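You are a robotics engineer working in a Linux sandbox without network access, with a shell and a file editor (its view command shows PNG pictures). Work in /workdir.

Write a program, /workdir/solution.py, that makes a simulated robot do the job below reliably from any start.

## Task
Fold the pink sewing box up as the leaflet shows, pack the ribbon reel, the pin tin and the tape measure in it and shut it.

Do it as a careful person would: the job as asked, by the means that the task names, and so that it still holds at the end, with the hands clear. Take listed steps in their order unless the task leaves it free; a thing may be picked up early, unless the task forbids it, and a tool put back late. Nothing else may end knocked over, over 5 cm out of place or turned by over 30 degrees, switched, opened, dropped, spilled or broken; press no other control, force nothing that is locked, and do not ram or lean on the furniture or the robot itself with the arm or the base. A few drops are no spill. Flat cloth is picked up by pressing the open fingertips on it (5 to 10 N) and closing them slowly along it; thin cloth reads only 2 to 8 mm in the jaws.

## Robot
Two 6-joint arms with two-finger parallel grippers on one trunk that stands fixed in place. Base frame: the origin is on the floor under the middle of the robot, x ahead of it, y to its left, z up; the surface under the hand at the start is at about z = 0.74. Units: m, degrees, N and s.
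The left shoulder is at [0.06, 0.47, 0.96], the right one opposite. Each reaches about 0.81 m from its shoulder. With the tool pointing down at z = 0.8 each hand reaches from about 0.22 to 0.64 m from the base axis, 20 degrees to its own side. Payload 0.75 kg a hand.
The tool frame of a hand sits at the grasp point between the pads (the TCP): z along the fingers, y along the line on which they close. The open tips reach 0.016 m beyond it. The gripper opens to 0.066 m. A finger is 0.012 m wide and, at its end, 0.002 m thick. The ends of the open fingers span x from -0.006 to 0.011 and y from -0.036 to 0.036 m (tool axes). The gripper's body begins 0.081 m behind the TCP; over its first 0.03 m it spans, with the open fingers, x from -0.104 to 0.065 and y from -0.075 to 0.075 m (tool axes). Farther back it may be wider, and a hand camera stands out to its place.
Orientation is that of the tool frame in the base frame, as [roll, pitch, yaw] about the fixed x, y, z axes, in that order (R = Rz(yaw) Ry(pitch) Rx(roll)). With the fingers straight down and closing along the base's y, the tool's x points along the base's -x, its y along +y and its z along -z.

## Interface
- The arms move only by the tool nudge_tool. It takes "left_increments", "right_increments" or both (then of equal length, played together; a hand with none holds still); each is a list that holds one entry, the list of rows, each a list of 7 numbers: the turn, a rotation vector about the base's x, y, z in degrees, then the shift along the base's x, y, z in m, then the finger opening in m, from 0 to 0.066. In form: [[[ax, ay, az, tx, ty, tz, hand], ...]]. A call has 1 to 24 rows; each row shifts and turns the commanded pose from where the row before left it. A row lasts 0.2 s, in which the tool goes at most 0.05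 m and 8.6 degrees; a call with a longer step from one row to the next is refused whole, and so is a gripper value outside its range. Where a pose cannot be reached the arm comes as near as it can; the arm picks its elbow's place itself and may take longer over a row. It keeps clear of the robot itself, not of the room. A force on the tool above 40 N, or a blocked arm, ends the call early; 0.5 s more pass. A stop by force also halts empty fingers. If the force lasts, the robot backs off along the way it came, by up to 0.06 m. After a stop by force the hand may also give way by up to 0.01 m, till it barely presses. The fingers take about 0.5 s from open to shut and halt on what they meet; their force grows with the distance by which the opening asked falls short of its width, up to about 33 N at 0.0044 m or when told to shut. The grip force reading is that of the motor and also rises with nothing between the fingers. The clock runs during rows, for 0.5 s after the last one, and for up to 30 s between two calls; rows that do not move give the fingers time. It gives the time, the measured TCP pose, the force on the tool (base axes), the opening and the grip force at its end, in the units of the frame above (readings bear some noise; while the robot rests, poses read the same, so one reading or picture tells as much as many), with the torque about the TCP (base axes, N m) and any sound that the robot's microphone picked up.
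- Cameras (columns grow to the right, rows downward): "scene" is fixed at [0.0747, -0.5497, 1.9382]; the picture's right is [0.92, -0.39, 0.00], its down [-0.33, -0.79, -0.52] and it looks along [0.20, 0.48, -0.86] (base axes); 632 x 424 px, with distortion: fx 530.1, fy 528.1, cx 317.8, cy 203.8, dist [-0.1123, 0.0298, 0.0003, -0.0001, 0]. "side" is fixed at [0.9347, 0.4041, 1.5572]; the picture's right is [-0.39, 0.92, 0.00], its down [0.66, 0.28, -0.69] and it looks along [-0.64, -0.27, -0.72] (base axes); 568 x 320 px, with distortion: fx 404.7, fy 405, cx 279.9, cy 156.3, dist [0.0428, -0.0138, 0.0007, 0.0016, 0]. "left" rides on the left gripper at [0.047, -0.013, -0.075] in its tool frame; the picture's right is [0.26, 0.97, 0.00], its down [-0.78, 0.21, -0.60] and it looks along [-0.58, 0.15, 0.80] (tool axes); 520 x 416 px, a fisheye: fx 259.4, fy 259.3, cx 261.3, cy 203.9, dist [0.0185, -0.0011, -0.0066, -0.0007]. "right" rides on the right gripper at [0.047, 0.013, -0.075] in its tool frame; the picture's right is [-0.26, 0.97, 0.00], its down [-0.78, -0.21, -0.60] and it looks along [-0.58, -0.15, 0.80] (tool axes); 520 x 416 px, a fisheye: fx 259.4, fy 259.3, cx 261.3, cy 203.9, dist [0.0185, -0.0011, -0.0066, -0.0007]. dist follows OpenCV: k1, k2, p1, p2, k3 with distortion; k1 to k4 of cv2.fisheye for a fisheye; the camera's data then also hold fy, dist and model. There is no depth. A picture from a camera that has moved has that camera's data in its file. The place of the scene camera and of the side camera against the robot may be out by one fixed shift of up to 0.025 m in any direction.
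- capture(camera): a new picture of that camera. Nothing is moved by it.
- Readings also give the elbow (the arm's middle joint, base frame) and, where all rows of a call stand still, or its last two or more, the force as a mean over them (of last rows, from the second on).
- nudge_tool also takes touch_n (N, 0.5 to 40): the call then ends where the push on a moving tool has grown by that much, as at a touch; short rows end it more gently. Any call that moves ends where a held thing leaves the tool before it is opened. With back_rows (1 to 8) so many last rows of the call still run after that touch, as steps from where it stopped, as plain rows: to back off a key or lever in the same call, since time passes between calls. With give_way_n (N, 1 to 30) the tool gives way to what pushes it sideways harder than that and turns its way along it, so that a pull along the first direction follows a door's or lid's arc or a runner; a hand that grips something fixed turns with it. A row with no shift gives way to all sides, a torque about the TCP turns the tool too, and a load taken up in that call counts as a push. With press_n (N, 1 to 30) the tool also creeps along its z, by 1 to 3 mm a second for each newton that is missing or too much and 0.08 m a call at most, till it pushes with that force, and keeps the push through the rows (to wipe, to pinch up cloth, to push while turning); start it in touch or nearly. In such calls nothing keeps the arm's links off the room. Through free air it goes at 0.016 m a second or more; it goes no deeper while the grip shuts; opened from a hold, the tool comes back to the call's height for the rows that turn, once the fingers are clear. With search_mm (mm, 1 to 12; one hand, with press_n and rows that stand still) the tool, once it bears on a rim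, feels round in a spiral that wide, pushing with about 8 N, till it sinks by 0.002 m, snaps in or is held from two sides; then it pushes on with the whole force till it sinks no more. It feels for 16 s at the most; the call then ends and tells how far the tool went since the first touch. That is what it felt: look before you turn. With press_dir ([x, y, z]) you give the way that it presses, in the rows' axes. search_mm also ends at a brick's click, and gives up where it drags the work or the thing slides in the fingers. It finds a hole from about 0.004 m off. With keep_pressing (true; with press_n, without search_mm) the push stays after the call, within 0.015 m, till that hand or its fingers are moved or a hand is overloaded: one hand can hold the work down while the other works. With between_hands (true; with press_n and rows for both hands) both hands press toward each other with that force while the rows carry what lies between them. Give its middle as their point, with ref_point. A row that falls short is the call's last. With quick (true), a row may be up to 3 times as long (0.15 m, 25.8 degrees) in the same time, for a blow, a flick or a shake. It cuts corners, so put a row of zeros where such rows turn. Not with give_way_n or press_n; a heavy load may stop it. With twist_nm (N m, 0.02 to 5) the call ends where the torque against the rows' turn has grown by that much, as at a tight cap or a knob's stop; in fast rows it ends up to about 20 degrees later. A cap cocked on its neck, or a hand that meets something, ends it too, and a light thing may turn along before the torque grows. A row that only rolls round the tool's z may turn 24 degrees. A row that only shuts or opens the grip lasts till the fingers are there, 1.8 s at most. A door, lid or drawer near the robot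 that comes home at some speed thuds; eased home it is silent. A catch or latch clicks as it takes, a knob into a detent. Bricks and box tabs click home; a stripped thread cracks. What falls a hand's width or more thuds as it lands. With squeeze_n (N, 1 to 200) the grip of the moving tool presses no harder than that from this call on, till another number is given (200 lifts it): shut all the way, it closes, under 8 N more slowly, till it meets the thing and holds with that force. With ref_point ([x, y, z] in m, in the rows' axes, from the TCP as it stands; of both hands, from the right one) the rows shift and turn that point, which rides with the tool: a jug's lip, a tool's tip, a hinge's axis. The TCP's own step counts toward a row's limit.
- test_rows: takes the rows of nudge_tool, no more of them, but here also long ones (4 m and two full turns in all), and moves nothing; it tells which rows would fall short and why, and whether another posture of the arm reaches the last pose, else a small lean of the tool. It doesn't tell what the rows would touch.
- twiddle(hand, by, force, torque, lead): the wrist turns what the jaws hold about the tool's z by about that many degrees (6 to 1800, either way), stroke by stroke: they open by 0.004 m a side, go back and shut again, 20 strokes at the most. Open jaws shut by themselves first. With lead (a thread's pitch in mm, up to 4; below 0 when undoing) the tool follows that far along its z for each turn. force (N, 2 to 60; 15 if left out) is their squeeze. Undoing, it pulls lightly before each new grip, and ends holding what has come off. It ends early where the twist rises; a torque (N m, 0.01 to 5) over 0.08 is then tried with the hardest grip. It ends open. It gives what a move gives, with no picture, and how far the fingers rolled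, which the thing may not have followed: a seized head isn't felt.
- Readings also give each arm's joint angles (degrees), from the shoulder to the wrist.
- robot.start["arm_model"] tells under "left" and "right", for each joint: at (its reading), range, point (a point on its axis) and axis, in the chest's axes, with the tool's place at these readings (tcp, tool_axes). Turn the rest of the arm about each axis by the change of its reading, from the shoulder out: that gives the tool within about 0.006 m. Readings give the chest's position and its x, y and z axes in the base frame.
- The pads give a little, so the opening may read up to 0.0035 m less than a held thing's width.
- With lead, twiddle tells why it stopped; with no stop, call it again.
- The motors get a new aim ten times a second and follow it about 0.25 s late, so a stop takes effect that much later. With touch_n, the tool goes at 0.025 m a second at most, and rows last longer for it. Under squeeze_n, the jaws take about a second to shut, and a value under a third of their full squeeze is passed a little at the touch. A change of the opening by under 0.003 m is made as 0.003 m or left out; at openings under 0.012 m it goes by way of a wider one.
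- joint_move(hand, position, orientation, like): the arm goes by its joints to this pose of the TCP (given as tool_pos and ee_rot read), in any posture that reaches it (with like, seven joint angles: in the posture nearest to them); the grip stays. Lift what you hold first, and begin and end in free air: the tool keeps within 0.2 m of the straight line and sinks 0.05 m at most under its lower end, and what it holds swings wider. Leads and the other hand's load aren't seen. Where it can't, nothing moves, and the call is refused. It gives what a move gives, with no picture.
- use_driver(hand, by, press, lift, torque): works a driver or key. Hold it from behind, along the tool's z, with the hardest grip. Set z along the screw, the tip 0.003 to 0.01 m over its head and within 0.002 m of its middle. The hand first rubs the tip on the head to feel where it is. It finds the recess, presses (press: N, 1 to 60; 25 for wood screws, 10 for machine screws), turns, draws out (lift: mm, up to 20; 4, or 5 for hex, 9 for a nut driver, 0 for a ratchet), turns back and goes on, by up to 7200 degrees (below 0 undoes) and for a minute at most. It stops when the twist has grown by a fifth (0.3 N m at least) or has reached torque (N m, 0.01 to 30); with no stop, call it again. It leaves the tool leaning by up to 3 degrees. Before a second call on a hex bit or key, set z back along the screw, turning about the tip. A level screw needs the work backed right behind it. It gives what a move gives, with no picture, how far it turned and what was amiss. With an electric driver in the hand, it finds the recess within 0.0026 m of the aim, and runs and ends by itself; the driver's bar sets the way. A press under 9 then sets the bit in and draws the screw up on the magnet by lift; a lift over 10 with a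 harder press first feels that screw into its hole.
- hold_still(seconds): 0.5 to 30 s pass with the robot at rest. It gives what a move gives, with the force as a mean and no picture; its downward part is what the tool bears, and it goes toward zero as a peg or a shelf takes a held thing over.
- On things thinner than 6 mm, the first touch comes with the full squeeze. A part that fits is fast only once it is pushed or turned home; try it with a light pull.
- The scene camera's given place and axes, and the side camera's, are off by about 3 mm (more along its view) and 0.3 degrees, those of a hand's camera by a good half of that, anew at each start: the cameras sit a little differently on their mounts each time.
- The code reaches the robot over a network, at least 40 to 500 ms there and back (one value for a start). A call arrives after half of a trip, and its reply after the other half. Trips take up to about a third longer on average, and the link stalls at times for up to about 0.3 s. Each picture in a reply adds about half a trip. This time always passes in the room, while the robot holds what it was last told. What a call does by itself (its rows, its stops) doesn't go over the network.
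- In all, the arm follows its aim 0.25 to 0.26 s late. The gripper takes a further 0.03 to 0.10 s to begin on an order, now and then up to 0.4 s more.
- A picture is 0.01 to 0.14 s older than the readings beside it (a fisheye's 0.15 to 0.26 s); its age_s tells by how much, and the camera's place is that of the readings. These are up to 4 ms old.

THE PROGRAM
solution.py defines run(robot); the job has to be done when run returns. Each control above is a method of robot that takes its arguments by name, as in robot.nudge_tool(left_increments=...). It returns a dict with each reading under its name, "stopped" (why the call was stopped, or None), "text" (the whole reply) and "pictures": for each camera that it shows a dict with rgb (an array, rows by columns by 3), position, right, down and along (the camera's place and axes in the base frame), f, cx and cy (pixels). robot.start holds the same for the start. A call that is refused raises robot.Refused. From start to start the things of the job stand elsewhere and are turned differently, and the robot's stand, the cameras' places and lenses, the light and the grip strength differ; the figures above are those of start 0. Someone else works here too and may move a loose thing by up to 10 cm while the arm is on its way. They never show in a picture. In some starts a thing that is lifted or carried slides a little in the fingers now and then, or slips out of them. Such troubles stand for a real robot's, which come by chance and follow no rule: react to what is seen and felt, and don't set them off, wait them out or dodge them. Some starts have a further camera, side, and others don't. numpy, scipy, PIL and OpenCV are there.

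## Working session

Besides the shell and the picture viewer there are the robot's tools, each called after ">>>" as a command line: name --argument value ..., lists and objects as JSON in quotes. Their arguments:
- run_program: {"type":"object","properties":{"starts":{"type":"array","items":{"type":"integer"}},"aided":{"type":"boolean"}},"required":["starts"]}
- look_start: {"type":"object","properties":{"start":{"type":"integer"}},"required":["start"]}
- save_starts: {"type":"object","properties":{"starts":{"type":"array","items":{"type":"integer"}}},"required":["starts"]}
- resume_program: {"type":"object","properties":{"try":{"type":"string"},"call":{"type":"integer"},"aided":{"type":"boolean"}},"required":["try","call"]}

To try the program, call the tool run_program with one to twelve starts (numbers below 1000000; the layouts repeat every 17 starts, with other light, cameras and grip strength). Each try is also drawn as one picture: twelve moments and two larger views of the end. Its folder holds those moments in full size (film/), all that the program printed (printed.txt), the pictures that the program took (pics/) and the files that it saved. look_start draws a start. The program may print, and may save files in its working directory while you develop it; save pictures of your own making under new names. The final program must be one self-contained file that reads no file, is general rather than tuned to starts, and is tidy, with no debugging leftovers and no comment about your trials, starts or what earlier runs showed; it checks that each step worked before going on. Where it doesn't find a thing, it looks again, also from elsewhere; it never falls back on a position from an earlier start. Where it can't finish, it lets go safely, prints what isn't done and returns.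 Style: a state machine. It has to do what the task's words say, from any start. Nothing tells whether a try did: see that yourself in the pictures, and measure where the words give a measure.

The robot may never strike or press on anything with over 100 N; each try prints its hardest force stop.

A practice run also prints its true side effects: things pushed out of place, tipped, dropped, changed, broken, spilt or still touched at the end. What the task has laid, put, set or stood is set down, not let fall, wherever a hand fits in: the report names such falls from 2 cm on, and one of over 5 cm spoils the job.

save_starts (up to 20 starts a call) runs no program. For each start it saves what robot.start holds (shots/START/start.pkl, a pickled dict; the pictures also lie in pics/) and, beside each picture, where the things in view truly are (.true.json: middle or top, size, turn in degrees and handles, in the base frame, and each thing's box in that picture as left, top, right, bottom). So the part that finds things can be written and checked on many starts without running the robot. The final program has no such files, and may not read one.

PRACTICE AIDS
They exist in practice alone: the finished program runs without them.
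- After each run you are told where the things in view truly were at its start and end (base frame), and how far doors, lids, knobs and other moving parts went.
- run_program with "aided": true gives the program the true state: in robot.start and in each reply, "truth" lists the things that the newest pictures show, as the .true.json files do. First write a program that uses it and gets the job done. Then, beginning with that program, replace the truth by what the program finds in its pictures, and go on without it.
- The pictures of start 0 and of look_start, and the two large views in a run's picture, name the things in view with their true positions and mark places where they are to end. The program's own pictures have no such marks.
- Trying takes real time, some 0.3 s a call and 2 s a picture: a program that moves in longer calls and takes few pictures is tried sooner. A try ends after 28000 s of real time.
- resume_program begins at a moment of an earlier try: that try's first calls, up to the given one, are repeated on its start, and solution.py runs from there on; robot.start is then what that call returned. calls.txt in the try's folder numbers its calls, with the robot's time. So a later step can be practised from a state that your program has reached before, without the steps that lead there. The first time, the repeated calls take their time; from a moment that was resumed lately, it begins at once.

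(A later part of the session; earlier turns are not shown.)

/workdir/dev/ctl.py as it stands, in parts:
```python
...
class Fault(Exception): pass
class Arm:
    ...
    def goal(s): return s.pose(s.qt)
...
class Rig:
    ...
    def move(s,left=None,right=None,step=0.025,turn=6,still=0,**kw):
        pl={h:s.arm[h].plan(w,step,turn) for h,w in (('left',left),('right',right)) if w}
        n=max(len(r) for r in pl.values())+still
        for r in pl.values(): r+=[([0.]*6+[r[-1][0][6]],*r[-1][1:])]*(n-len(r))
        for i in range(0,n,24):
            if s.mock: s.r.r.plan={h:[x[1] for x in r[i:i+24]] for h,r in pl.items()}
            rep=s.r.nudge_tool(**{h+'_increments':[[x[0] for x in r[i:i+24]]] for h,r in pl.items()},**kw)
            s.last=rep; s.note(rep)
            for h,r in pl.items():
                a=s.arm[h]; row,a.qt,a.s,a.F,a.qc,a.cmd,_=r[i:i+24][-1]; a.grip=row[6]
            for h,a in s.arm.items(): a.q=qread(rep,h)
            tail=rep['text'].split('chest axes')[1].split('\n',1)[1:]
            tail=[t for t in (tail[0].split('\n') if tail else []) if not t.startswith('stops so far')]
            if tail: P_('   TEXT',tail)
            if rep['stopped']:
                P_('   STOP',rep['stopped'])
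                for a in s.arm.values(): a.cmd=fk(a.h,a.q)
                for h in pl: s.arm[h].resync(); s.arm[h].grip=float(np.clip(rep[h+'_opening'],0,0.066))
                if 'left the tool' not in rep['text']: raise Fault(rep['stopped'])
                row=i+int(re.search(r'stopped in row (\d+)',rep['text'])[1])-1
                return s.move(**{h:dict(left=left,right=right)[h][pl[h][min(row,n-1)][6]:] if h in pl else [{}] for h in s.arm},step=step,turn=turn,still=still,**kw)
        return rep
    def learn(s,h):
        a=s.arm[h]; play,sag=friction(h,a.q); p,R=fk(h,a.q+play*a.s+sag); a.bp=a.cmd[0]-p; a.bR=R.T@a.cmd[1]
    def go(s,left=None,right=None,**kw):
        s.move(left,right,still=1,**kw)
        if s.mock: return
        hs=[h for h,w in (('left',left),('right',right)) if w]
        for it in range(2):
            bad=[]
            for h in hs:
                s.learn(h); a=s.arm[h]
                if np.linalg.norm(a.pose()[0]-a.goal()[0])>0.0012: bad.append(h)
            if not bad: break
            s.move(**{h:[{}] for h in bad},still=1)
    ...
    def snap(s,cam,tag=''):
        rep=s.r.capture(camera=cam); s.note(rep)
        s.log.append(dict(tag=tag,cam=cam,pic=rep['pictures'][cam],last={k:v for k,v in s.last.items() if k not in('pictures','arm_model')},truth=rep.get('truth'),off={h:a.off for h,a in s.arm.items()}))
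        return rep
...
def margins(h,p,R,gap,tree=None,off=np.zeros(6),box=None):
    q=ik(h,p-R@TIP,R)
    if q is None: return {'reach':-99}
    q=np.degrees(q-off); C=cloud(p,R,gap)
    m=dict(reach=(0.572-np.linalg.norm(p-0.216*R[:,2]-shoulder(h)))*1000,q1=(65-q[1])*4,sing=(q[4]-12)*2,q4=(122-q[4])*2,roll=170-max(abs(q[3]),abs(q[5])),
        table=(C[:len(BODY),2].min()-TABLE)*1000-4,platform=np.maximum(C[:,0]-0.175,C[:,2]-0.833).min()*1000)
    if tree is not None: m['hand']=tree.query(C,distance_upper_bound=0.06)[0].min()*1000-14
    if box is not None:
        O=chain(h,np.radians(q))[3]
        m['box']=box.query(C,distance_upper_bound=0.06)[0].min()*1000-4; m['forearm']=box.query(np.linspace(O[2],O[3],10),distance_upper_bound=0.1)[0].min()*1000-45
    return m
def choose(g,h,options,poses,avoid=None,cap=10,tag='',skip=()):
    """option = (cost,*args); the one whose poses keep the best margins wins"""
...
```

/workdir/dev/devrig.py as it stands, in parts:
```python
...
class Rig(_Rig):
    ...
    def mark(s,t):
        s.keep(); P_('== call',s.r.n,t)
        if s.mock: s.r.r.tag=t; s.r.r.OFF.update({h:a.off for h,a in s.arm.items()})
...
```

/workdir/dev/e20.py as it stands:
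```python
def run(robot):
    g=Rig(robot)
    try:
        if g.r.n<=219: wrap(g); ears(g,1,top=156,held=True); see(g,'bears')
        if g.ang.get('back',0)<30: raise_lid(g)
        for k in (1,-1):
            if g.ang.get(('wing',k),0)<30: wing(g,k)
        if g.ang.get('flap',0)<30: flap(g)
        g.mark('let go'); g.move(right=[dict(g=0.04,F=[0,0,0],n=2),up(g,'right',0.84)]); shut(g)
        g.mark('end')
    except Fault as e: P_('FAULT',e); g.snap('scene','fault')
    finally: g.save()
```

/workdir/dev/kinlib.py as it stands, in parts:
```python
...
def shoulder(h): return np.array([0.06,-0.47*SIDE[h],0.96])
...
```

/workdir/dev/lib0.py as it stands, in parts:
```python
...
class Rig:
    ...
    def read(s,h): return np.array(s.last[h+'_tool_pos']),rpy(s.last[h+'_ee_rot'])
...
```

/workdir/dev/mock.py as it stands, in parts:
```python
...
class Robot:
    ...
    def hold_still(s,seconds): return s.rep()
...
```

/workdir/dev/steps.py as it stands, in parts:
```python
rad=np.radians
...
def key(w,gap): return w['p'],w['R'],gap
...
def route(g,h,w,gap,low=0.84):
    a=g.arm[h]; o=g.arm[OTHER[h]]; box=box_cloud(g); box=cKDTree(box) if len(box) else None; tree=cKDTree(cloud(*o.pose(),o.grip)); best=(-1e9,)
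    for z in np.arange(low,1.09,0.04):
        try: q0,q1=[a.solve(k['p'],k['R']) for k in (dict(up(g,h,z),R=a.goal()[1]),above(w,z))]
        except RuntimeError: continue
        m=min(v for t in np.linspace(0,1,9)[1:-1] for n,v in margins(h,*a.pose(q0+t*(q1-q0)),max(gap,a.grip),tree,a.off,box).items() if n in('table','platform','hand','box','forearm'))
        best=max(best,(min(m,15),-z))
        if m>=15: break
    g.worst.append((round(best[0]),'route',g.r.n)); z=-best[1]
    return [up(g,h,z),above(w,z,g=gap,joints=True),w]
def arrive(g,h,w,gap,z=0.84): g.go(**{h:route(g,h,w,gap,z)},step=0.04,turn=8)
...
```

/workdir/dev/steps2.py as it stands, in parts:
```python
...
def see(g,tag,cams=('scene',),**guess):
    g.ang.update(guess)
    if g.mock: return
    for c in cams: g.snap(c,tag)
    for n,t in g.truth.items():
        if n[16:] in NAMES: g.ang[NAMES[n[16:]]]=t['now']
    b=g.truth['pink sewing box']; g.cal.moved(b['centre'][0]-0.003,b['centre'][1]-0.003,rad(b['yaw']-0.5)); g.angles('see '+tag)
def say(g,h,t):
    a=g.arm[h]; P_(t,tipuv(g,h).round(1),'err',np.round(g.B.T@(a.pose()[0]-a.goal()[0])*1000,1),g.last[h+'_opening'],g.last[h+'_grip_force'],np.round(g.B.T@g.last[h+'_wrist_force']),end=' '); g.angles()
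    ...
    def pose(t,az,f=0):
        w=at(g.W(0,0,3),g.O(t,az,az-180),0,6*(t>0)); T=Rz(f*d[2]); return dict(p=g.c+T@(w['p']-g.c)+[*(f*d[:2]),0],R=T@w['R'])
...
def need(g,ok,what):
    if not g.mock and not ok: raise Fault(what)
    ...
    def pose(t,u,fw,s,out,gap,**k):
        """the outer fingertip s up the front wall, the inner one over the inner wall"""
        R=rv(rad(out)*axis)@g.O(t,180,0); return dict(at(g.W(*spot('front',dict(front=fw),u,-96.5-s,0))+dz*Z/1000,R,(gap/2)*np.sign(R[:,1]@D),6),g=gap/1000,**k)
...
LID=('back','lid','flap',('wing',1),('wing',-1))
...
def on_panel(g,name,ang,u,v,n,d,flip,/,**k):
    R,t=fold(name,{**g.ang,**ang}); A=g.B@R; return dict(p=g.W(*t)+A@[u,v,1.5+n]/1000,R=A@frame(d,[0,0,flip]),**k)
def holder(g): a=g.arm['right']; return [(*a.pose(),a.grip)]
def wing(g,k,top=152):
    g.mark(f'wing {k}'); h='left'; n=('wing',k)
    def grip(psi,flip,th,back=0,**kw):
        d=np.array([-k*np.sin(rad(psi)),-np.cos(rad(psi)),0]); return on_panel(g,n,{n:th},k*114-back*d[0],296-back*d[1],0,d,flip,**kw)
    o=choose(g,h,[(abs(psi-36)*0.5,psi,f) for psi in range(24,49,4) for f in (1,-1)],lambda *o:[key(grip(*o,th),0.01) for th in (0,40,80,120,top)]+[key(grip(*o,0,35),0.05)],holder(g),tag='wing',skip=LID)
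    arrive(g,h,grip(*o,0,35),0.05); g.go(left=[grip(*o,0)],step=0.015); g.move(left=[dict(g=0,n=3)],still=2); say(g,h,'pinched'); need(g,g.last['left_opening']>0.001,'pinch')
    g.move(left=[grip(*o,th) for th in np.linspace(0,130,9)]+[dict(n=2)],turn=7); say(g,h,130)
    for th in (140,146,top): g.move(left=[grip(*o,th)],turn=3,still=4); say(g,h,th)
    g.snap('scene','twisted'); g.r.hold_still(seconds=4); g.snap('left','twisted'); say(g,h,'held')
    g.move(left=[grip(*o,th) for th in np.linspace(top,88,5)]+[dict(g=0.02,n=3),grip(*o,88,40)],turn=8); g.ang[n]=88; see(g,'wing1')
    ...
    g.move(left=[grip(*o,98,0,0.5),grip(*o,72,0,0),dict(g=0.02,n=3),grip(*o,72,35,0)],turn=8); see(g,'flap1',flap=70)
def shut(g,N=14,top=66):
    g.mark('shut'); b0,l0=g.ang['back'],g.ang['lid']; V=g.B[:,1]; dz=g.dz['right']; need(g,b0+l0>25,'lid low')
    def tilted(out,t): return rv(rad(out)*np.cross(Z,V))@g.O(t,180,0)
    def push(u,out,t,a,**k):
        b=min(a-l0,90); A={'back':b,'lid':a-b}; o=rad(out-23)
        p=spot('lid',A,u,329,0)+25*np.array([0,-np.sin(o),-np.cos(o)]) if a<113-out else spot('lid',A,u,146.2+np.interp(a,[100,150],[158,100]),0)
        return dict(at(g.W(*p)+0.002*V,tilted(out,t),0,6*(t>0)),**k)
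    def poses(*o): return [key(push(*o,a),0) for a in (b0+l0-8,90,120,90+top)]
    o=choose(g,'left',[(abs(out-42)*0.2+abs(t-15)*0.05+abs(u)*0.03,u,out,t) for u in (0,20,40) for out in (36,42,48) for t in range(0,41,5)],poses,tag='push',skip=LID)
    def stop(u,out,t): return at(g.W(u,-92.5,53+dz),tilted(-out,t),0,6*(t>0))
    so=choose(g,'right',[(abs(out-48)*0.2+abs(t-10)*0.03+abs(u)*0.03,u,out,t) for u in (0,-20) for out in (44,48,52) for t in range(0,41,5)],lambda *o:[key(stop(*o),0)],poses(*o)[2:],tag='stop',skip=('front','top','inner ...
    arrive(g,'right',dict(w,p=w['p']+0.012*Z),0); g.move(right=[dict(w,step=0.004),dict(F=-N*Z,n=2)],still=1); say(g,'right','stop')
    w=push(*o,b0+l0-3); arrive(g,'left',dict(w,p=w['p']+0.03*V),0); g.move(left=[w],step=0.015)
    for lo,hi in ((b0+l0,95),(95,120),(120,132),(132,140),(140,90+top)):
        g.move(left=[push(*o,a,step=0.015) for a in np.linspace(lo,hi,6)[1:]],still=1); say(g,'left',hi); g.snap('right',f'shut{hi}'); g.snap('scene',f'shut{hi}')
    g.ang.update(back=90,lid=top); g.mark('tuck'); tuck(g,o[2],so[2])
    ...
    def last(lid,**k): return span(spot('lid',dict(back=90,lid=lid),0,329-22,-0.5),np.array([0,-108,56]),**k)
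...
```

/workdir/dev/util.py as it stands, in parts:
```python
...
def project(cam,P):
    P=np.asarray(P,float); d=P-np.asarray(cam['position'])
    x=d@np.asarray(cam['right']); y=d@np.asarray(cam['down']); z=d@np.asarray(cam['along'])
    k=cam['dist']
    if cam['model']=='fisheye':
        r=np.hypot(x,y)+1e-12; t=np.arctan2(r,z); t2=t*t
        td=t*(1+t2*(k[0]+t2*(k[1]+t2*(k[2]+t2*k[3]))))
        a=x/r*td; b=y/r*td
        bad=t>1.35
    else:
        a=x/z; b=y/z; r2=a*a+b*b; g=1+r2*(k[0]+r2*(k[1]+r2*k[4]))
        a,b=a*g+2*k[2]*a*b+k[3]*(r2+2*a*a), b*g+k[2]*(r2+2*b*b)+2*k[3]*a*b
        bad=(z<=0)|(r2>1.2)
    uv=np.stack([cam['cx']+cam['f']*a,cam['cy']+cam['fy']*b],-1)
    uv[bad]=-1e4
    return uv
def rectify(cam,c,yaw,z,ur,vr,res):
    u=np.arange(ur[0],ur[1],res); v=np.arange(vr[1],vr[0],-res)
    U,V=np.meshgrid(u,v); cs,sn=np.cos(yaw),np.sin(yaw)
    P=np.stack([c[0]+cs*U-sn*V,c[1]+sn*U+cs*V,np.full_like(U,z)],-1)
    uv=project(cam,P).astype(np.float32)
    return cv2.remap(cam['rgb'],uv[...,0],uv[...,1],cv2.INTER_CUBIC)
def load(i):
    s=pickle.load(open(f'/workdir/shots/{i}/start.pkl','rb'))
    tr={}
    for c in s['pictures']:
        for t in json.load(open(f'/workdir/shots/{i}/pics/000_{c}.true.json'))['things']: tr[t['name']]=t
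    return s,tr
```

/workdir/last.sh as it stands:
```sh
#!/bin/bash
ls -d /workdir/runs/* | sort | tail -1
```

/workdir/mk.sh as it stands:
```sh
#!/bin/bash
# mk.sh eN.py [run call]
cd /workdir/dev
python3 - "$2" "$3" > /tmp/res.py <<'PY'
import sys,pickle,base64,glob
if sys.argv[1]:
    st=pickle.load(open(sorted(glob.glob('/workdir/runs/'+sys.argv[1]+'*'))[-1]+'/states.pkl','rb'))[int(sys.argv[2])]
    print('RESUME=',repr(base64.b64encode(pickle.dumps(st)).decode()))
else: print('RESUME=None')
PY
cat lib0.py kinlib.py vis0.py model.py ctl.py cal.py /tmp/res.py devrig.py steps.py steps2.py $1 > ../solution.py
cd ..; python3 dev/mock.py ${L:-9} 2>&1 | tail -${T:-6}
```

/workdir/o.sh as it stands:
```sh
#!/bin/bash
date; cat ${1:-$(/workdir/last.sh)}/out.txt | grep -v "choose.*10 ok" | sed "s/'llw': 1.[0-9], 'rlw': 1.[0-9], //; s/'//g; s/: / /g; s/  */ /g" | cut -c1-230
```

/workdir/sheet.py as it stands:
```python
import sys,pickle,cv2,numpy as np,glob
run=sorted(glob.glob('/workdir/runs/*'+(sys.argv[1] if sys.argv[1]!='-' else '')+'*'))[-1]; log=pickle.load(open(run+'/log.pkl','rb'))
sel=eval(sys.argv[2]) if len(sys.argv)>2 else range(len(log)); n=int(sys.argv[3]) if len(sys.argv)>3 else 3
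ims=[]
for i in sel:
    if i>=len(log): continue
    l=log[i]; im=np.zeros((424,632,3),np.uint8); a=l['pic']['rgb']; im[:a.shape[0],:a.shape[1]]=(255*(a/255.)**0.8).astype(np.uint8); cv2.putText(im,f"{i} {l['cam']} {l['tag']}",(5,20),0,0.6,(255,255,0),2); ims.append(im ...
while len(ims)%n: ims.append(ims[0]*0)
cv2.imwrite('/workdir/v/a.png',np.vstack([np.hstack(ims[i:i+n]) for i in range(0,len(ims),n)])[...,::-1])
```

```bash
cd /workdir; python3 - <<'E'
s=open('dev/ctl.py').read()
s=s.replace("m=dict(reach=(0.572-np.linalg.norm(p-0.216*R[:,2]-shoulder(h)))*1000,","m=dict(reach=(0.572-np.linalg.norm(p-0.216*R[:,2]-shoulder(h)))*1000,elbow=(167-q[2])*3,")
open('dev/ctl.py','w').write(s)
s=open('dev/steps2.py').read()
a=s.index("def wing("); b=s.index("def shut(")
s=s[:a]+'''def wing(g,k,top=151):
    g.mark(f'wing {k}'); h='left'; n=('wing',k)
    def grip(psi,flip,th,back=0,**kw):
        d=np.array([-k*np.sin(rad(psi)),-np.cos(rad(psi)),0]); return on_panel(g,n,{n:th},k*114-back*d[0],296-back*d[1],0,d,flip,**kw)
    psi,f=choose(g,h,[(abs(psi-36)*0.3,psi,f) for psi in range(0,37,6) for f in (1,-1)],lambda psi,f:[key(grip(psi,f,0,35),0.05),key(grip(psi,f,0),0.05)]+[key(grip(36,f,th),0.01) for th in (55,90,120,top)],holder(g),tag='wing',skip=LID)
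    arrive(g,h,grip(psi,f,0,35),0.05); g.go(left=[grip(psi,f,0)],step=0.015); g.move(left=[dict(g=0,n=3)],still=2); say(g,h,'pinched'); need(g,g.last['left_opening']>0.001,'pinch')
    g.move(left=[grip(psi,f,th) for th in (20,40,60,80)],turn=7)
    if psi<36:
        g.go(left=[grip(psi,f,100),grip(psi,f,80),grip(psi,f,55),dict(g=0.022,n=2),grip(36,f,55)],turn=7); say(g,h,'regrip'); g.move(left=[dict(g=0,n=3)],still=2); say(g,h,'pinched'); need(g,g.last['left_opening']>0.001,'pinch')
    o=36,f
    g.move(left=[grip(*o,th) for th in (90,110,130)]+[grip(*o,th,n=3) for th in (140,146,top)],turn=7); say(g,h,top)
    g.r.hold_still(seconds=5); g.snap('scene','twisted'); say(g,h,'held')
    g.move(left=[grip(*o,th) for th in np.linspace(top,88,5)]+[dict(g=0.02,n=3),grip(*o,88,40)],turn=8); g.ang[n]=88; see(g,'wing1')
def flap(g,top=122):
    g.mark('flap'); h='left'; b0=g.ang['back']; l0=g.ang['lid']; f0=g.ang.get('flap',0); d=[0,-1,0]
    def grip(u,flip,low,th,back=0,f=None,**kw):
        f=max(th,0)/top if f is None else f; return on_panel(g,'flap',{'flap':th,'back':b0+(low-b0)*f,'lid':l0+3*f},u,354+back,0,d,flip,**kw)
    o=choose(g,h,[(abs(low-22)*0.1,0,f,low) for low in range(10,40,4) for f in (1,-1)],lambda *o:[key(grip(*o,th),0.01) for th in (f0,40,80,top)]+[key(grip(*o,f0,35),0.05)],holder(g),tag='flap',skip=LID)
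    arrive(g,h,grip(*o,f0,35),0.05); g.go(left=[grip(*o,f0)],step=0.015); g.move(left=[dict(g=0,n=3)],still=2); say(g,h,'pinched'); need(g,g.last['left_opening']>0.001,'pinch')
    g.move(left=[grip(*o,th) for th in np.linspace(0,top,9)]+[dict(n=15)],turn=7); say(g,h,'twisted'); g.snap('scene','twisted')
    g.move(left=[grip(*o,98,0,0.5),grip(*o,72,0,0),dict(g=0.02,n=3),grip(*o,72,35,0)],turn=8); see(g,'flap1',flap=70)
'''+s[b:]
open('dev/steps2.py','w').write(s)
s=open('dev/ctl.py').read()
s=s.replace("                s.learn(h); a=s.arm[h]\n","                a=s.arm[h]\n                if np.linalg.norm(a.pose()[0]-a.goal()[0])>0.025: raise Fault('the arm does not follow')\n                s.learn(h)\n")
open('dev/ctl.py','w').write(s)
E
L=15 T=40 ./mk.sh e20.py 036 286; grep choose /tmp/mock/out.txt
```

```text
12 flap {'LIMIT left': array([   8.,   -5.,  127.,   29.,   54., -176.])}
[]
start 15 calls 35 time 723.5
  choose wing left [12 -1] 10 ok
  choose flap left [ 0  1 22] 10 ok
  choose push left [ 0 42 10] 10 ok
  choose stop right [ 0 48 10] 10 ok
  choose tuck right [0] 10 ok
```

```bash
cd /workdir; python3 - <<'E'
s=open('dev/steps.py').read()
s=s.replace("        best=max(best,(min(m,15),-z))\n","        m=min(m,*[v+5 for q in (q0,q1) for n,v in margins(h,*a.pose(q),gap,None,a.off).items() if n in('roll','elbow','q4')])\n        best=max(best,(min(m,15),-z))\n")
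open('dev/steps.py','w').write(s)
s=open('dev/steps2.py').read()
s=s.replace("[(abs(low-22)*0.1,0,f,low) for","[(abs(low-22)*0.1+(f>0),0,f,low) for")
open('dev/steps2.py','w').write(s)
E
L=15 T=40 ./mk.sh e20.py 036 286; grep choose /tmp/mock/out.txt
```

```text
[]
start 15 calls 34 time 714.8
  choose wing left [12 -1] 10 ok
  choose flap left [ 0 -1 22] 10 ok
  choose push left [ 0 42 10] 10 ok
  choose stop right [ 0 48 10] 10 ok
  choose tuck right [0] 10 ok
```

>>> resume_program --try "036_start15" --call 286 --aided true

```text
start 15: the program ran to its end; ended at 750 s after 68 calls; force stops 0; side effects: none; picture: runs/037_start15/film.png
truly, at the start (base frame, m): pink sewing box middle [0.404, 0.082, 0.741], turned -2.0 degrees; ribbon reel middle [0.492, -0.251, 0.753], turned -86.0 degrees; pink sewing box inside top [0.404, 0.084, 0.743], turned -2.0 degrees; pin tin middle [0.409, -0.272, 0.753], turned -72.0 degrees; tape measure middle [0.328, -0.295, 0.753], turned -66.0 degrees; pink sewing box left side middle [0.287, 0.086, 0.741], turned to 0.0 degrees (shut 90.0, open 0.0); notions tray middle [0.409, -0.272, 0.744], turned -76.0 degrees; pink sewing box left front ear middle [0.283, -0.037, 0.741], turned to -0.0 degrees (shut 90.0, open 0.0); pink sewing box front wall middle [0.399, -0.039, 0.741], turned to -0.0 degrees (shut 90.0, open 0.0); pink sewing box wall top middle [0.399, -0.067, 0.741], turned to -0.0 degrees (shut 90.0, open 0.0); pink sewing box left back ear middle [0.292, 0.206, 0.741], turned to 0.0 degrees (shut 90.0, open 0.0); pink sewing box inner wall middle [0.398, -0.095, 0.741], turned to 0.0 degrees (shut 90.0, open 0.0); pink sewing box back wall middle [0.408, 0.203, 0.741], turned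 to -0.0 degrees (shut 90.0, open 0.0); pink sewing box right side middle [0.52, 0.078, 0.741], turned to 0.0 degrees (shut 90.0, open 0.0); pink sewing box right front ear middle [0.515, -0.044, 0.741], turned to -0.0 degrees (shut 90.0, open 0.0); black test lead middle [0.717, -0.45, 0.758]
truly, at the end (base frame, m): pink sewing box middle [0.399, 0.052, 0.741], turned 7.0 degrees; ribbon reel middle [0.492, -0.251, 0.753], turned -86.0 degrees; pin tin middle [0.409, -0.272, 0.753], turned -72.0 degrees; tape measure middle [0.328, -0.295, 0.753], turned -66.0 degrees; notions tray middle [0.409, -0.272, 0.744], turned -76.0 degrees; pink sewing box back wall middle [0.387, 0.148, 0.766], turned to 90.5 degrees (shut 90.0, open 0.0); pink sewing box wall top middle [0.41, -0.041, 0.791], turned to 84.6 degrees (shut 90.0, open 0.0); pink sewing box front wall middle [0.41, -0.044, 0.766], turned to 89.4 degrees (shut 90.0, open 0.0); pink sewing box inner wall middle [0.41, -0.037, 0.767], turned to 94.5 degrees (shut 90.0, open 0.0); pink sewing box lid flap middle [0.409, -0.034, 0.766], turned to 89.5 degrees (shut 90.0, open 0.0); pink sewing box lid middle [0.398, 0.057, 0.788], turned to 90.9 degrees (shut 90.0, open 0.0); pink sewing box right lid wing middle [0.486, 0.064, 0.769], turned to 87.9 degrees (shut 90.0, open 0.0); pink sewing box right side middle [0.49, 0.063, 0.766], turned to 89.7 degrees (shut 90.0, open 0.0); pink sewing box left lid wing middle [0.311, 0.043, 0.769], turned to 87.8 degrees (shut 90.0, open 0.0); pink sewing box left side middle [0.308, 0.041, 0.766], turned to 89.4 degrees (shut 90.0, open 0.0); red test lead middle [0.721, -0.369, 0.758]
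truly, parts that move: pink sewing box left side turns from 90 (shut) to 0 (open) degrees: 0 at the start, 0 to 89.4 on the way, 89.4 at the end; pink sewing box left front ear turns from 90 (shut) to 0 (open) degrees: -0 at the start, -0 to 89.7 on the way, 89.6 at the end; pink sewing box front wall turns from 90 (shut) to 0 (open) degrees: -0 at the start, -0 to 90.2 on the way, 89.4 at the end; pink sewing box wall top turns from 90 (shut) to 0 (open) degrees: -0 at the start, -0 to 84.6 on the way, 84.6 at the end; pink sewing box left back ear turns from 90 (shut) to 0 (open) degrees: 0 at the start, 0 to 93.7 on the way, 93.6 at the end; pink sewing box inner wall turns from 90 (shut) to 0 (open) degrees: 0 at the start, 0 to 98.7 on the way, 94.5 at the end; pink sewing box back wall turns from 90 (shut) to 0 (open) degrees: -0 at the start, -0 to 90.5 on the way, 90.5 at the end; pink sewing box right side turns from 90 (shut) to 0 (open) degrees: 0 at the start, 0 to 89.7 on the way, 89.7 at the end
```

```bash
cd /workdir; ./o.sh | sed -E 's/(ls|rs|lfe|rfe) (8[89]|90)\.[0-9], //g; s/fw [0-9.]*, wt [0-9.]*, lbe [0-9.]*, iw [0-9.]*, //'
```

```text
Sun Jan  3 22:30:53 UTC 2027
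== call 286 wing -1
pinched [-114. 240.2 139.6] err [-0. -0.3 0.6] 0.002 29.2 [-4. 5. 1.] {bw 37.6, ld 8.2, lf -7.6, rlw 87.4, rbe 86.9} [0.396, 0.066, 0.741] 8.0 0
regrip [-101.8 224.4 155.3] err [0.3 0.2 0.2] 0.0217 0.1 [-2. 7. -2.] {bw 37.0, ld 8.1, llw 45.5, lf -7.6, rlw 87.4, rbe 86.9} [0.397, 0.066, 0.741] 8.0 0
pinched [-101.6 223.3 155.4] err [ 0.4 -0.9 0.4] 0.002 30.4 [ 5. -6. 0.] {bw 38.4, ld 7.3, llw 53.8, lf -7.6, rlw 87.4, rbe 86.9} [0.397, 0.067, 0.742] 8.0
151 [-61.1 230.6 148.5] err [ 0.4 -0.2 0. ] 0.0021 30.2 [-8. 3. 1.] {bw 35.9, ld 8.4, llw 146.1, lf -25.0, rlw 87.3, rbe 86.9} [0.396, 0.067, 0.742] 8.0 0
held [-61.1 230.6 148.5] err [ 0.4 -0.2 0. ] 0.0021 30.2 [-8. 3. 1.] {bw 36.4, ld 7.7, llw 146.5, lf -25.1, rlw 87.3, rbe 86.9} [0.396, 0.067, 0.742] 8.0 0
 see wing1 {bw 37.8, ld 7.2, llw 86.0, lf -11.1, rlw 87.3, rbe 86.9} [0.396, 0.067, 0.741] 8.0 0
== call 299 flap
pinched [ 0.2 286.5 173.1] err [ 0.2 0.6 -2. ] 0.002 29.9 [-9. 2. 2.] {bw 36.1, ld 8.2, llw 86.0, lf -10.0, rlw 87.3, rbe 86.9} [0.396, 0.067, 0.741] 8.0 0
twisted [ 0.9 274.4 130.1] err [ 0.9 -0.4 1.7] 0.002 29.9 [-7. 10. 3.] {bw 23.4, ld 8.3, llw 86.0, lf 122.6, rlw 87.3, rbe 86.9} [0.397, 0.067, 0.741] 8.0 
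 see flap1 {bw 36.1, ld 8.4, llw 86.0, lf 69.6, rlw 87.3, rbe 86.9} [0.397, 0.067, 0.741] 8.0 0
== call 309 let go
== call 310 shut
stop [ 6.6 -93.2 54.1] err [ 0.6 0.1 -0.8] 0.0 23.7 [-4. -2. 15.] {bw 35.1, ld 8.3, llw 86.0, lf 69.6, rlw 87.3, rbe 86.9} [0.397, 0.067, 0.742] 8.0 0
95 [ 6.6 90.1 209.6] err [0.7 0.2 0.2] 0.0 23.8 [-7. 8. -0.] {bw 81.2, ld 15.1, llw 86.0, lf 69.6, rlw 87.3, rbe 86.9} [0.397, 0.067, 0.742] 8.0 0
120 [ 8.2 33.3 169.9] err [2.3 0.2 0.4] 0.0 23.5 [-5. 8. 4.] {bw 90.5, ld 29.1, llw 86.0, lf 69.6, rlw 87.3, rbe 86.9} [0.397, 0.067, 0.742] 8.0 0
132 [ 8.3 19.7 143.9] err [2.4 0.3 1.1] 0.0 23.5 [-6. 8. 5.] {bw 90.5, ld 41.1, llw 86.0, lf 69.6, rlw 87.3, rbe 86.9} [0.397, 0.067, 0.741] 8.0 0
140 [ 8. 13.9 127. ] err [ 2.1 -0.7 2.1] 0.0 23.7 [-5. 6. 5.] {bw 90.5, ld 49.1, llw 86.0, lf 69.6, rlw 87.3, rbe 90.1} [0.397, 0.067, 0.741] 8.0 0
156 [ 7.8 8.5 95.7] err [1.9 0.1 1.7] 0.0 23.4 [-6. 7. 4.] {bw 90.5, ld 65.6, llw 87.0, lf 69.6, rlw 87.7, rbe 90.1} [0.397, 0.067, 0.741] 8.0 0
== call 331 tuck
on lid [ 1. -86.1 103.4] err [1. 1.4 2.5] 0.066 0.4 [-0. 1. 4.] {bw 90.5, ld 67.1, llw 87.1, lf 69.6, rlw 87.7, rbe 90.1} [0.397, 0.067, 0.741] 8.0 0
 see handed {bw 90.5, ld 67.2, llw 87.1, lf 69.6, rlw 87.7, rbe 90.0} [0.397, 0.066, 0.741] 8.0 0
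behind [ 6.8 100.7 33.1] err [ 0.9 -0.7 0.2] 0.0 23.5 [-7. 6. 3.] {bw 90.5, ld 67.3, llw 87.1, lf 69.6, rlw 87.7, rbe 90.0} [0.397, 0.066, 0.741] 8.0 0
bent [ -8.5 -50.8 107.5] err [-8.5 15. 7.9] 0.0296 0.8 [ 9. 5. -4.] {bw 90.0, ld 63.6, llw 86.9, lf 137.4, rlw 87.6, rbe 90.0} [0.392, 0.061, 0.742] 6.0 0
tucked [-10.7 -58. 72.8] err [-10.7 14. 6.5] 0.0296 1.3 [ 2. -1. 4.] {bw 90.5, ld 76.5, llw 87.3, lf 139.5, rlw 87.7, rbe 90.0} [0.391, 0.061, 0.742] 6.0 0
pressed [ -1.7 -88.8 50. ] err [-1.7 -2.6 -5.8] 0.0443 0.1 [-3. -3. 9.] {bw 90.5, ld 90.9, llw 87.8, lf 89.5, rlw 87.9, rbe 90.0} [0.399, 0.052, 0.742] 7.0
 see shut {bw 90.5, ld 90.9, llw 87.8, lf 89.5, rlw 87.9, rbe 90.0} [0.399, 0.052, 0.741] 7.0 0
 see later {bw 90.5, ld 90.9, llw 87.8, lf 89.5, rlw 87.9, rbe 90.0} [0.399, 0.052, 0.741] 7.0 0
== call 354 end
```

```bash
cd /workdir; python3 - <<'E'
import pickle
log=pickle.load(open('/workdir/runs/037_start15/log.pkl','rb'))
print([(i,l['cam'],l['tag']) for i,l in enumerate(log)])
E
python3 sheet.py - "[3,7,12,14,17,20]" 3
```

```text
[(0, 'scene', 'twisted'), (1, 'scene', 'wing1'), (2, 'scene', 'twisted'), (3, 'scene', 'flap1'), (4, 'right', 'shut95'), (5, 'scene', 'shut95'), (6, 'right', 'shut120'), (7, 'scene', 'shut120'), (8, 'right', 'shut132'), (9, 'scene', 'shut132'), (10, 'right', 'shut140'), (11, 'scene', 'shut140'), (12, 'right', 'shut156'), (13, 'scene', 'shut156'), (14, 'scene', 'handed'), (15, 'left', 'handed'), (16, 'right', 'handed'), (17, 'scene', 'bent'), (18, 'scene', 'tucked'), (19, 'right', 'tucked'), (20, 'scene', 'shut'), (21, 'left', 'shut'), (22, 'right', 'shut'), (23, 'scene', 'later')]
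```

View /workdir/v/a.png

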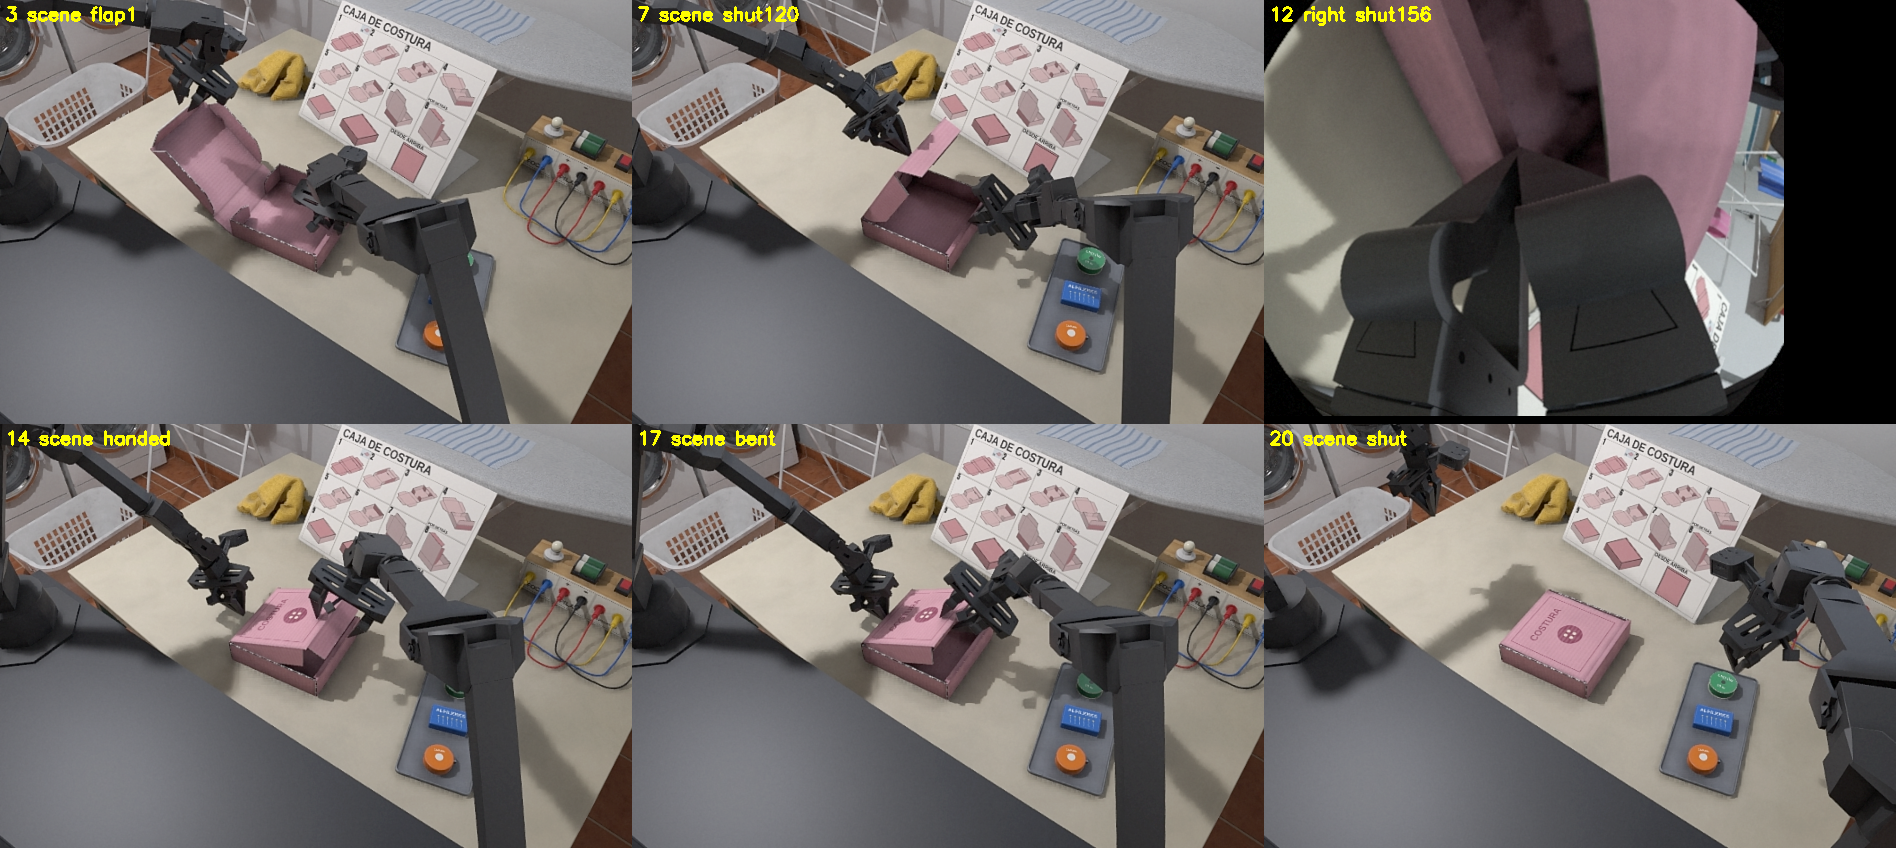

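```bash
cd /workdir; python3 - <<'E'
import sys; sys.path.insert(0,'dev')
from util import *
ims=[]
for i in range(17):
    s,tr=load(i); c=s['pictures']['scene']
    print(i,np.round(c['position'],2),np.round(c['along'],2),round(c['f']),c['rgb'].shape,list(s['pictures']),[ (n[:6],t['centre'][:2],t.get('yaw')) for n,t in tr.items() if n in('notions tray',)],[n for n in tr if 'pink' not in n and n not in('notions tray','pin tin','ribbon reel','tape measure')][:9] if i<2 else '')
    r=0.003; im=rectify(c,(0,0),-np.pi/2,0.742,(-0.66,0.48),(0.1,0.85),r).copy()
    for x in np.arange(0.2,0.85,0.1): cv2.line(im,(0,int((0.85-x)/r)),(8,int((0.85-x)/r)),(255,255,0)); cv2.putText(im,'%.1f'%x,(9,int((0.85-x)/r)+3),0,0.3,(255,255,0))
    for y in np.arange(-0.4,0.65,0.1):
        for x in np.arange(0.2,0.85,0.1): cv2.circle(im,(int((0.66-y)/r),int((0.85-x)/r)),1,(255,0,0) if abs(y)<.01 else (0,0,255),-1)
    cv2.putText(im,str(i),(340,240),0,0.6,(255,255,0),2); ims.append(im)
ims+=[ims[0]*0]*3
cv2.imwrite('v/a.png',np.vstack([np.hstack(ims[i:i+5]) for i in range(0,20,5)])[...,::-1])
E
```

```text
0 [ 0.07 -0.55  1.94] [ 0.2   0.48 -0.86] 530 (424, 632, 3) ['scene', 'right', 'left', 'side'] [('notion', [0.443, -0.184], -49.0)] []
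1 [-0.04  1.07  1.55] [ 0.39 -0.72 -0.58] 530 (424, 632, 3) ['scene', 'right', 'left', 'side'] [('notion', [0.548, -0.222], 117.0)] []
2 [-0.27  0.7   1.82] [ 0.5  -0.49 -0.71] 530 (424, 632, 3) ['scene', 'right', 'left', 'side'] [('notion', [0.431, -0.272], -101.0)] 
3 [0.04 0.79 1.38] [ 0.36 -0.73 -0.58] 456 (424, 632, 3) ['scene', 'right', 'left', 'side'] [('notion', [0.428, -0.283], -50.0)] 
4 [1.09 0.01 1.5 ] [-0.78  0.01 -0.62] 530 (424, 632, 3) ['scene', 'right', 'left', 'side'] [('notion', [0.373, -0.303], -44.0)] 
5 [-0.04 -0.41  1.61] [ 0.39  0.39 -0.83] 411 (424, 632, 3) ['scene', 'right', 'left', 'side'] [('notion', [0.37, -0.313], 74.0)] 
6 [0.19 1.03 1.76] [ 0.21 -0.66 -0.72] 506 (424, 632, 3) ['scene', 'right', 'left', 'side'] [('notion', [0.435, -0.164], 65.0)] 
7 [ 0.09 -0.58  1.55] [ 0.31  0.56 -0.77] 472 (424, 632, 3) ['scene', 'right', 'left', 'side'] [('notion', [0.495, -0.3], 140.0)] 
8 [-0.05 -0.28  1.69] [ 0.43  0.32 -0.84] 467 (424, 632, 3) ['scene', 'right', 'left', 'side'] [('notion', [0.376, -0.305], -157.0)] 
9 [0.29 0.79 1.33] [ 0.11 -0.8  -0.58] 392 (424, 632, 3) ['scene', 'right', 'left', 'side'] [('notion', [0.432, -0.336], 62.0)] 
10 [0.36 0.78 1.43] [ 0.13 -0.73 -0.68] 389 (424, 632, 3) ['scene', 'right', 'left', 'side'] [('notion', [0.546, -0.225], 85.0)] 
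11 [0.14 0.91 1.37] [ 0.27 -0.75 -0.6 ] 497 (424, 632, 3) ['scene', 'right', 'left', 'side'] [('notion', [0.419, -0.179], 87.0)] 
12 [ 0.11 -0.71  1.93] [ 0.22  0.52 -0.83] 530 (424, 632, 3) ['scene', 'right', 'left', 'side'] [('notion', [0.408, -0.264], -167.0)] 
13 [0.66 0.76 1.48] [-0.36 -0.66 -0.66] 436 (424, 632, 3) ['scene', 'right', 'left', 'side'] [('notion', [0.42, -0.264], -41.0)] 
14 [0.2  0.93 1.43] [ 0.27 -0.74 -0.62] 448 (424, 632, 3) ['scene', 'right', 'left', 'side'] [('notion', [0.393, -0.173], 104.0)] 
15 [-0.13 -0.39  1.52] [ 0.56  0.41 -0.72] 508 (424, 632, 3) ['scene', 'right', 'left', 'side'] [('notion', [0.409, -0.272], -76.0)] 
16 [-0.31  1.17  2.1 ] [ 0.43 -0.56 -0.71] 530 (424, 632, 3) ['scene', 'right', 'left', 'side'] [('notion', [0.434, -0.118], -123.0)] 
```

View /workdir/v/a.png

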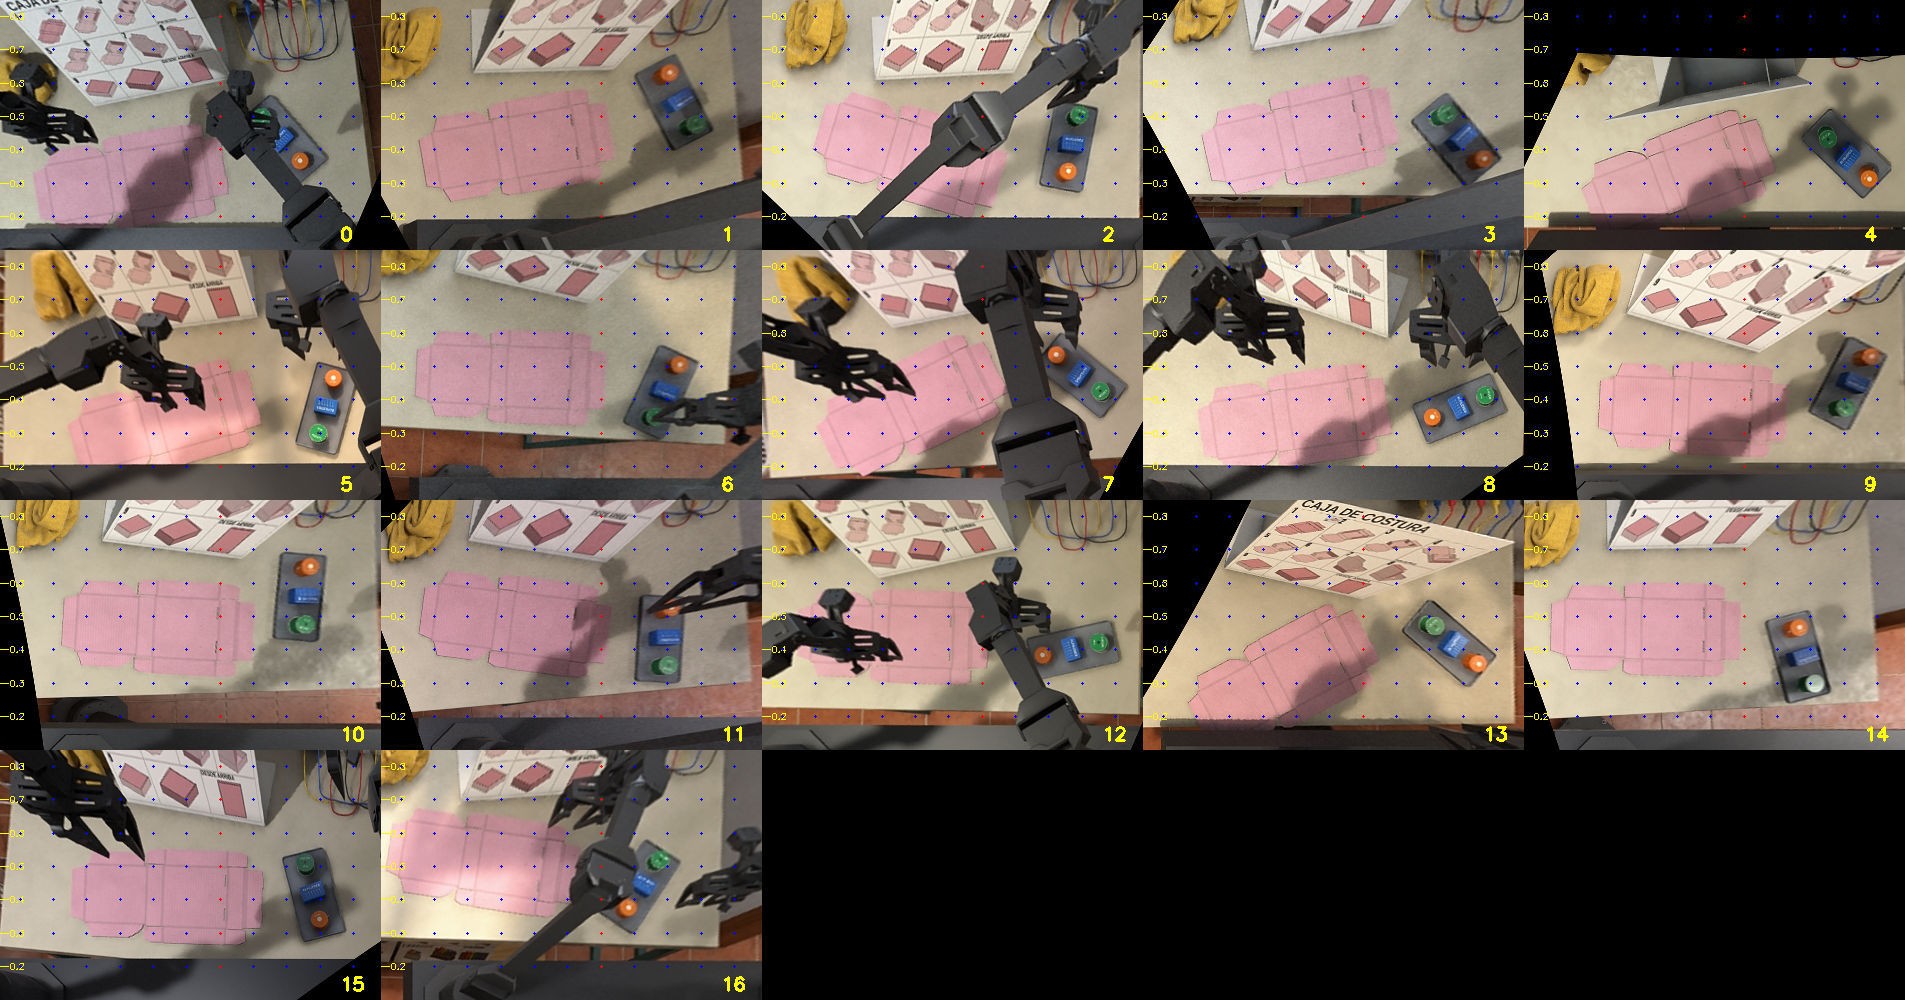

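```bash
cd /workdir; python3 - <<'E'
import pickle,glob,cv2,numpy as np
ims=[]
for r in ('025','026','028','029','030','035','037'):
    log=pickle.load(open(glob.glob(f'/workdir/runs/{r}*/log.pkl')[0],'rb'))
    print(r,[(i,l['cam'][0],l['tag']) for i,l in enumerate(log) if l['cam']!='scene'])
    for i,l in enumerate(log):
        if l['cam']!='scene' and (r,l['tag']) in [('030','front'),('030','knee'),('030','shift'),('035','held'),('035','raised2'),('037','shut')]:
            im=l['pic']['rgb'].copy(); cv2.putText(im,f"{r} {i} {l['cam']} {l['tag']}",(5,400),0,0.6,(255,255,0),2); ims.append(im)
ims=(ims+[ims[0]*0]*8)[:8]
cv2.imwrite('v/a.png',np.vstack([np.hstack(ims[i:i+4]) for i in (0,4)])[...,::-1])
E
```

```text
025 [(0, 'l', 'survey'), (1, 'l', 'survey'), (2, 'l', 'held'), (3, 'r', 'held')]
026 [(1, 's', 'ears'), (2, 'l', 'over'), (3, 'l', 'down'), (4, 'l', 'pinch'), (5, 'l', 'off'), (6, 'r', 'off')]
028 [(2, 'l', 'front'), (3, 'r', 'front'), (6, 'l', 'knee'), (8, 'l', 'shift'), (9, 'l', 'vee'), (10, 'l', 'up'), (11, 'l', 'down'), (12, 'l', 'down2')]
029 [(7, 'l', 'front'), (8, 'r', 'front')]
030 [(8, 'l', 'front'), (9, 'r', 'front'), (12, 'l', 'knee'), (14, 'l', 'shift')]
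035 [(1, 'l', 'wrapped'), (3, 'l', 'held'), (4, 'r', 'held'), (9, 'l', 'raised2'), (22, 'l', 'flap2')]
037 [(4, 'r', 'shut95'), (6, 'r', 'shut120'), (8, 'r', 'shut132'), (10, 'r', 'shut140'), (12, 'r', 'shut156'), (15, 'l', 'handed'), (16, 'r', 'handed'), (19, 'r', 'tucked'), (21, 'l', 'shut'), (22, 'r', 'shut')]
```

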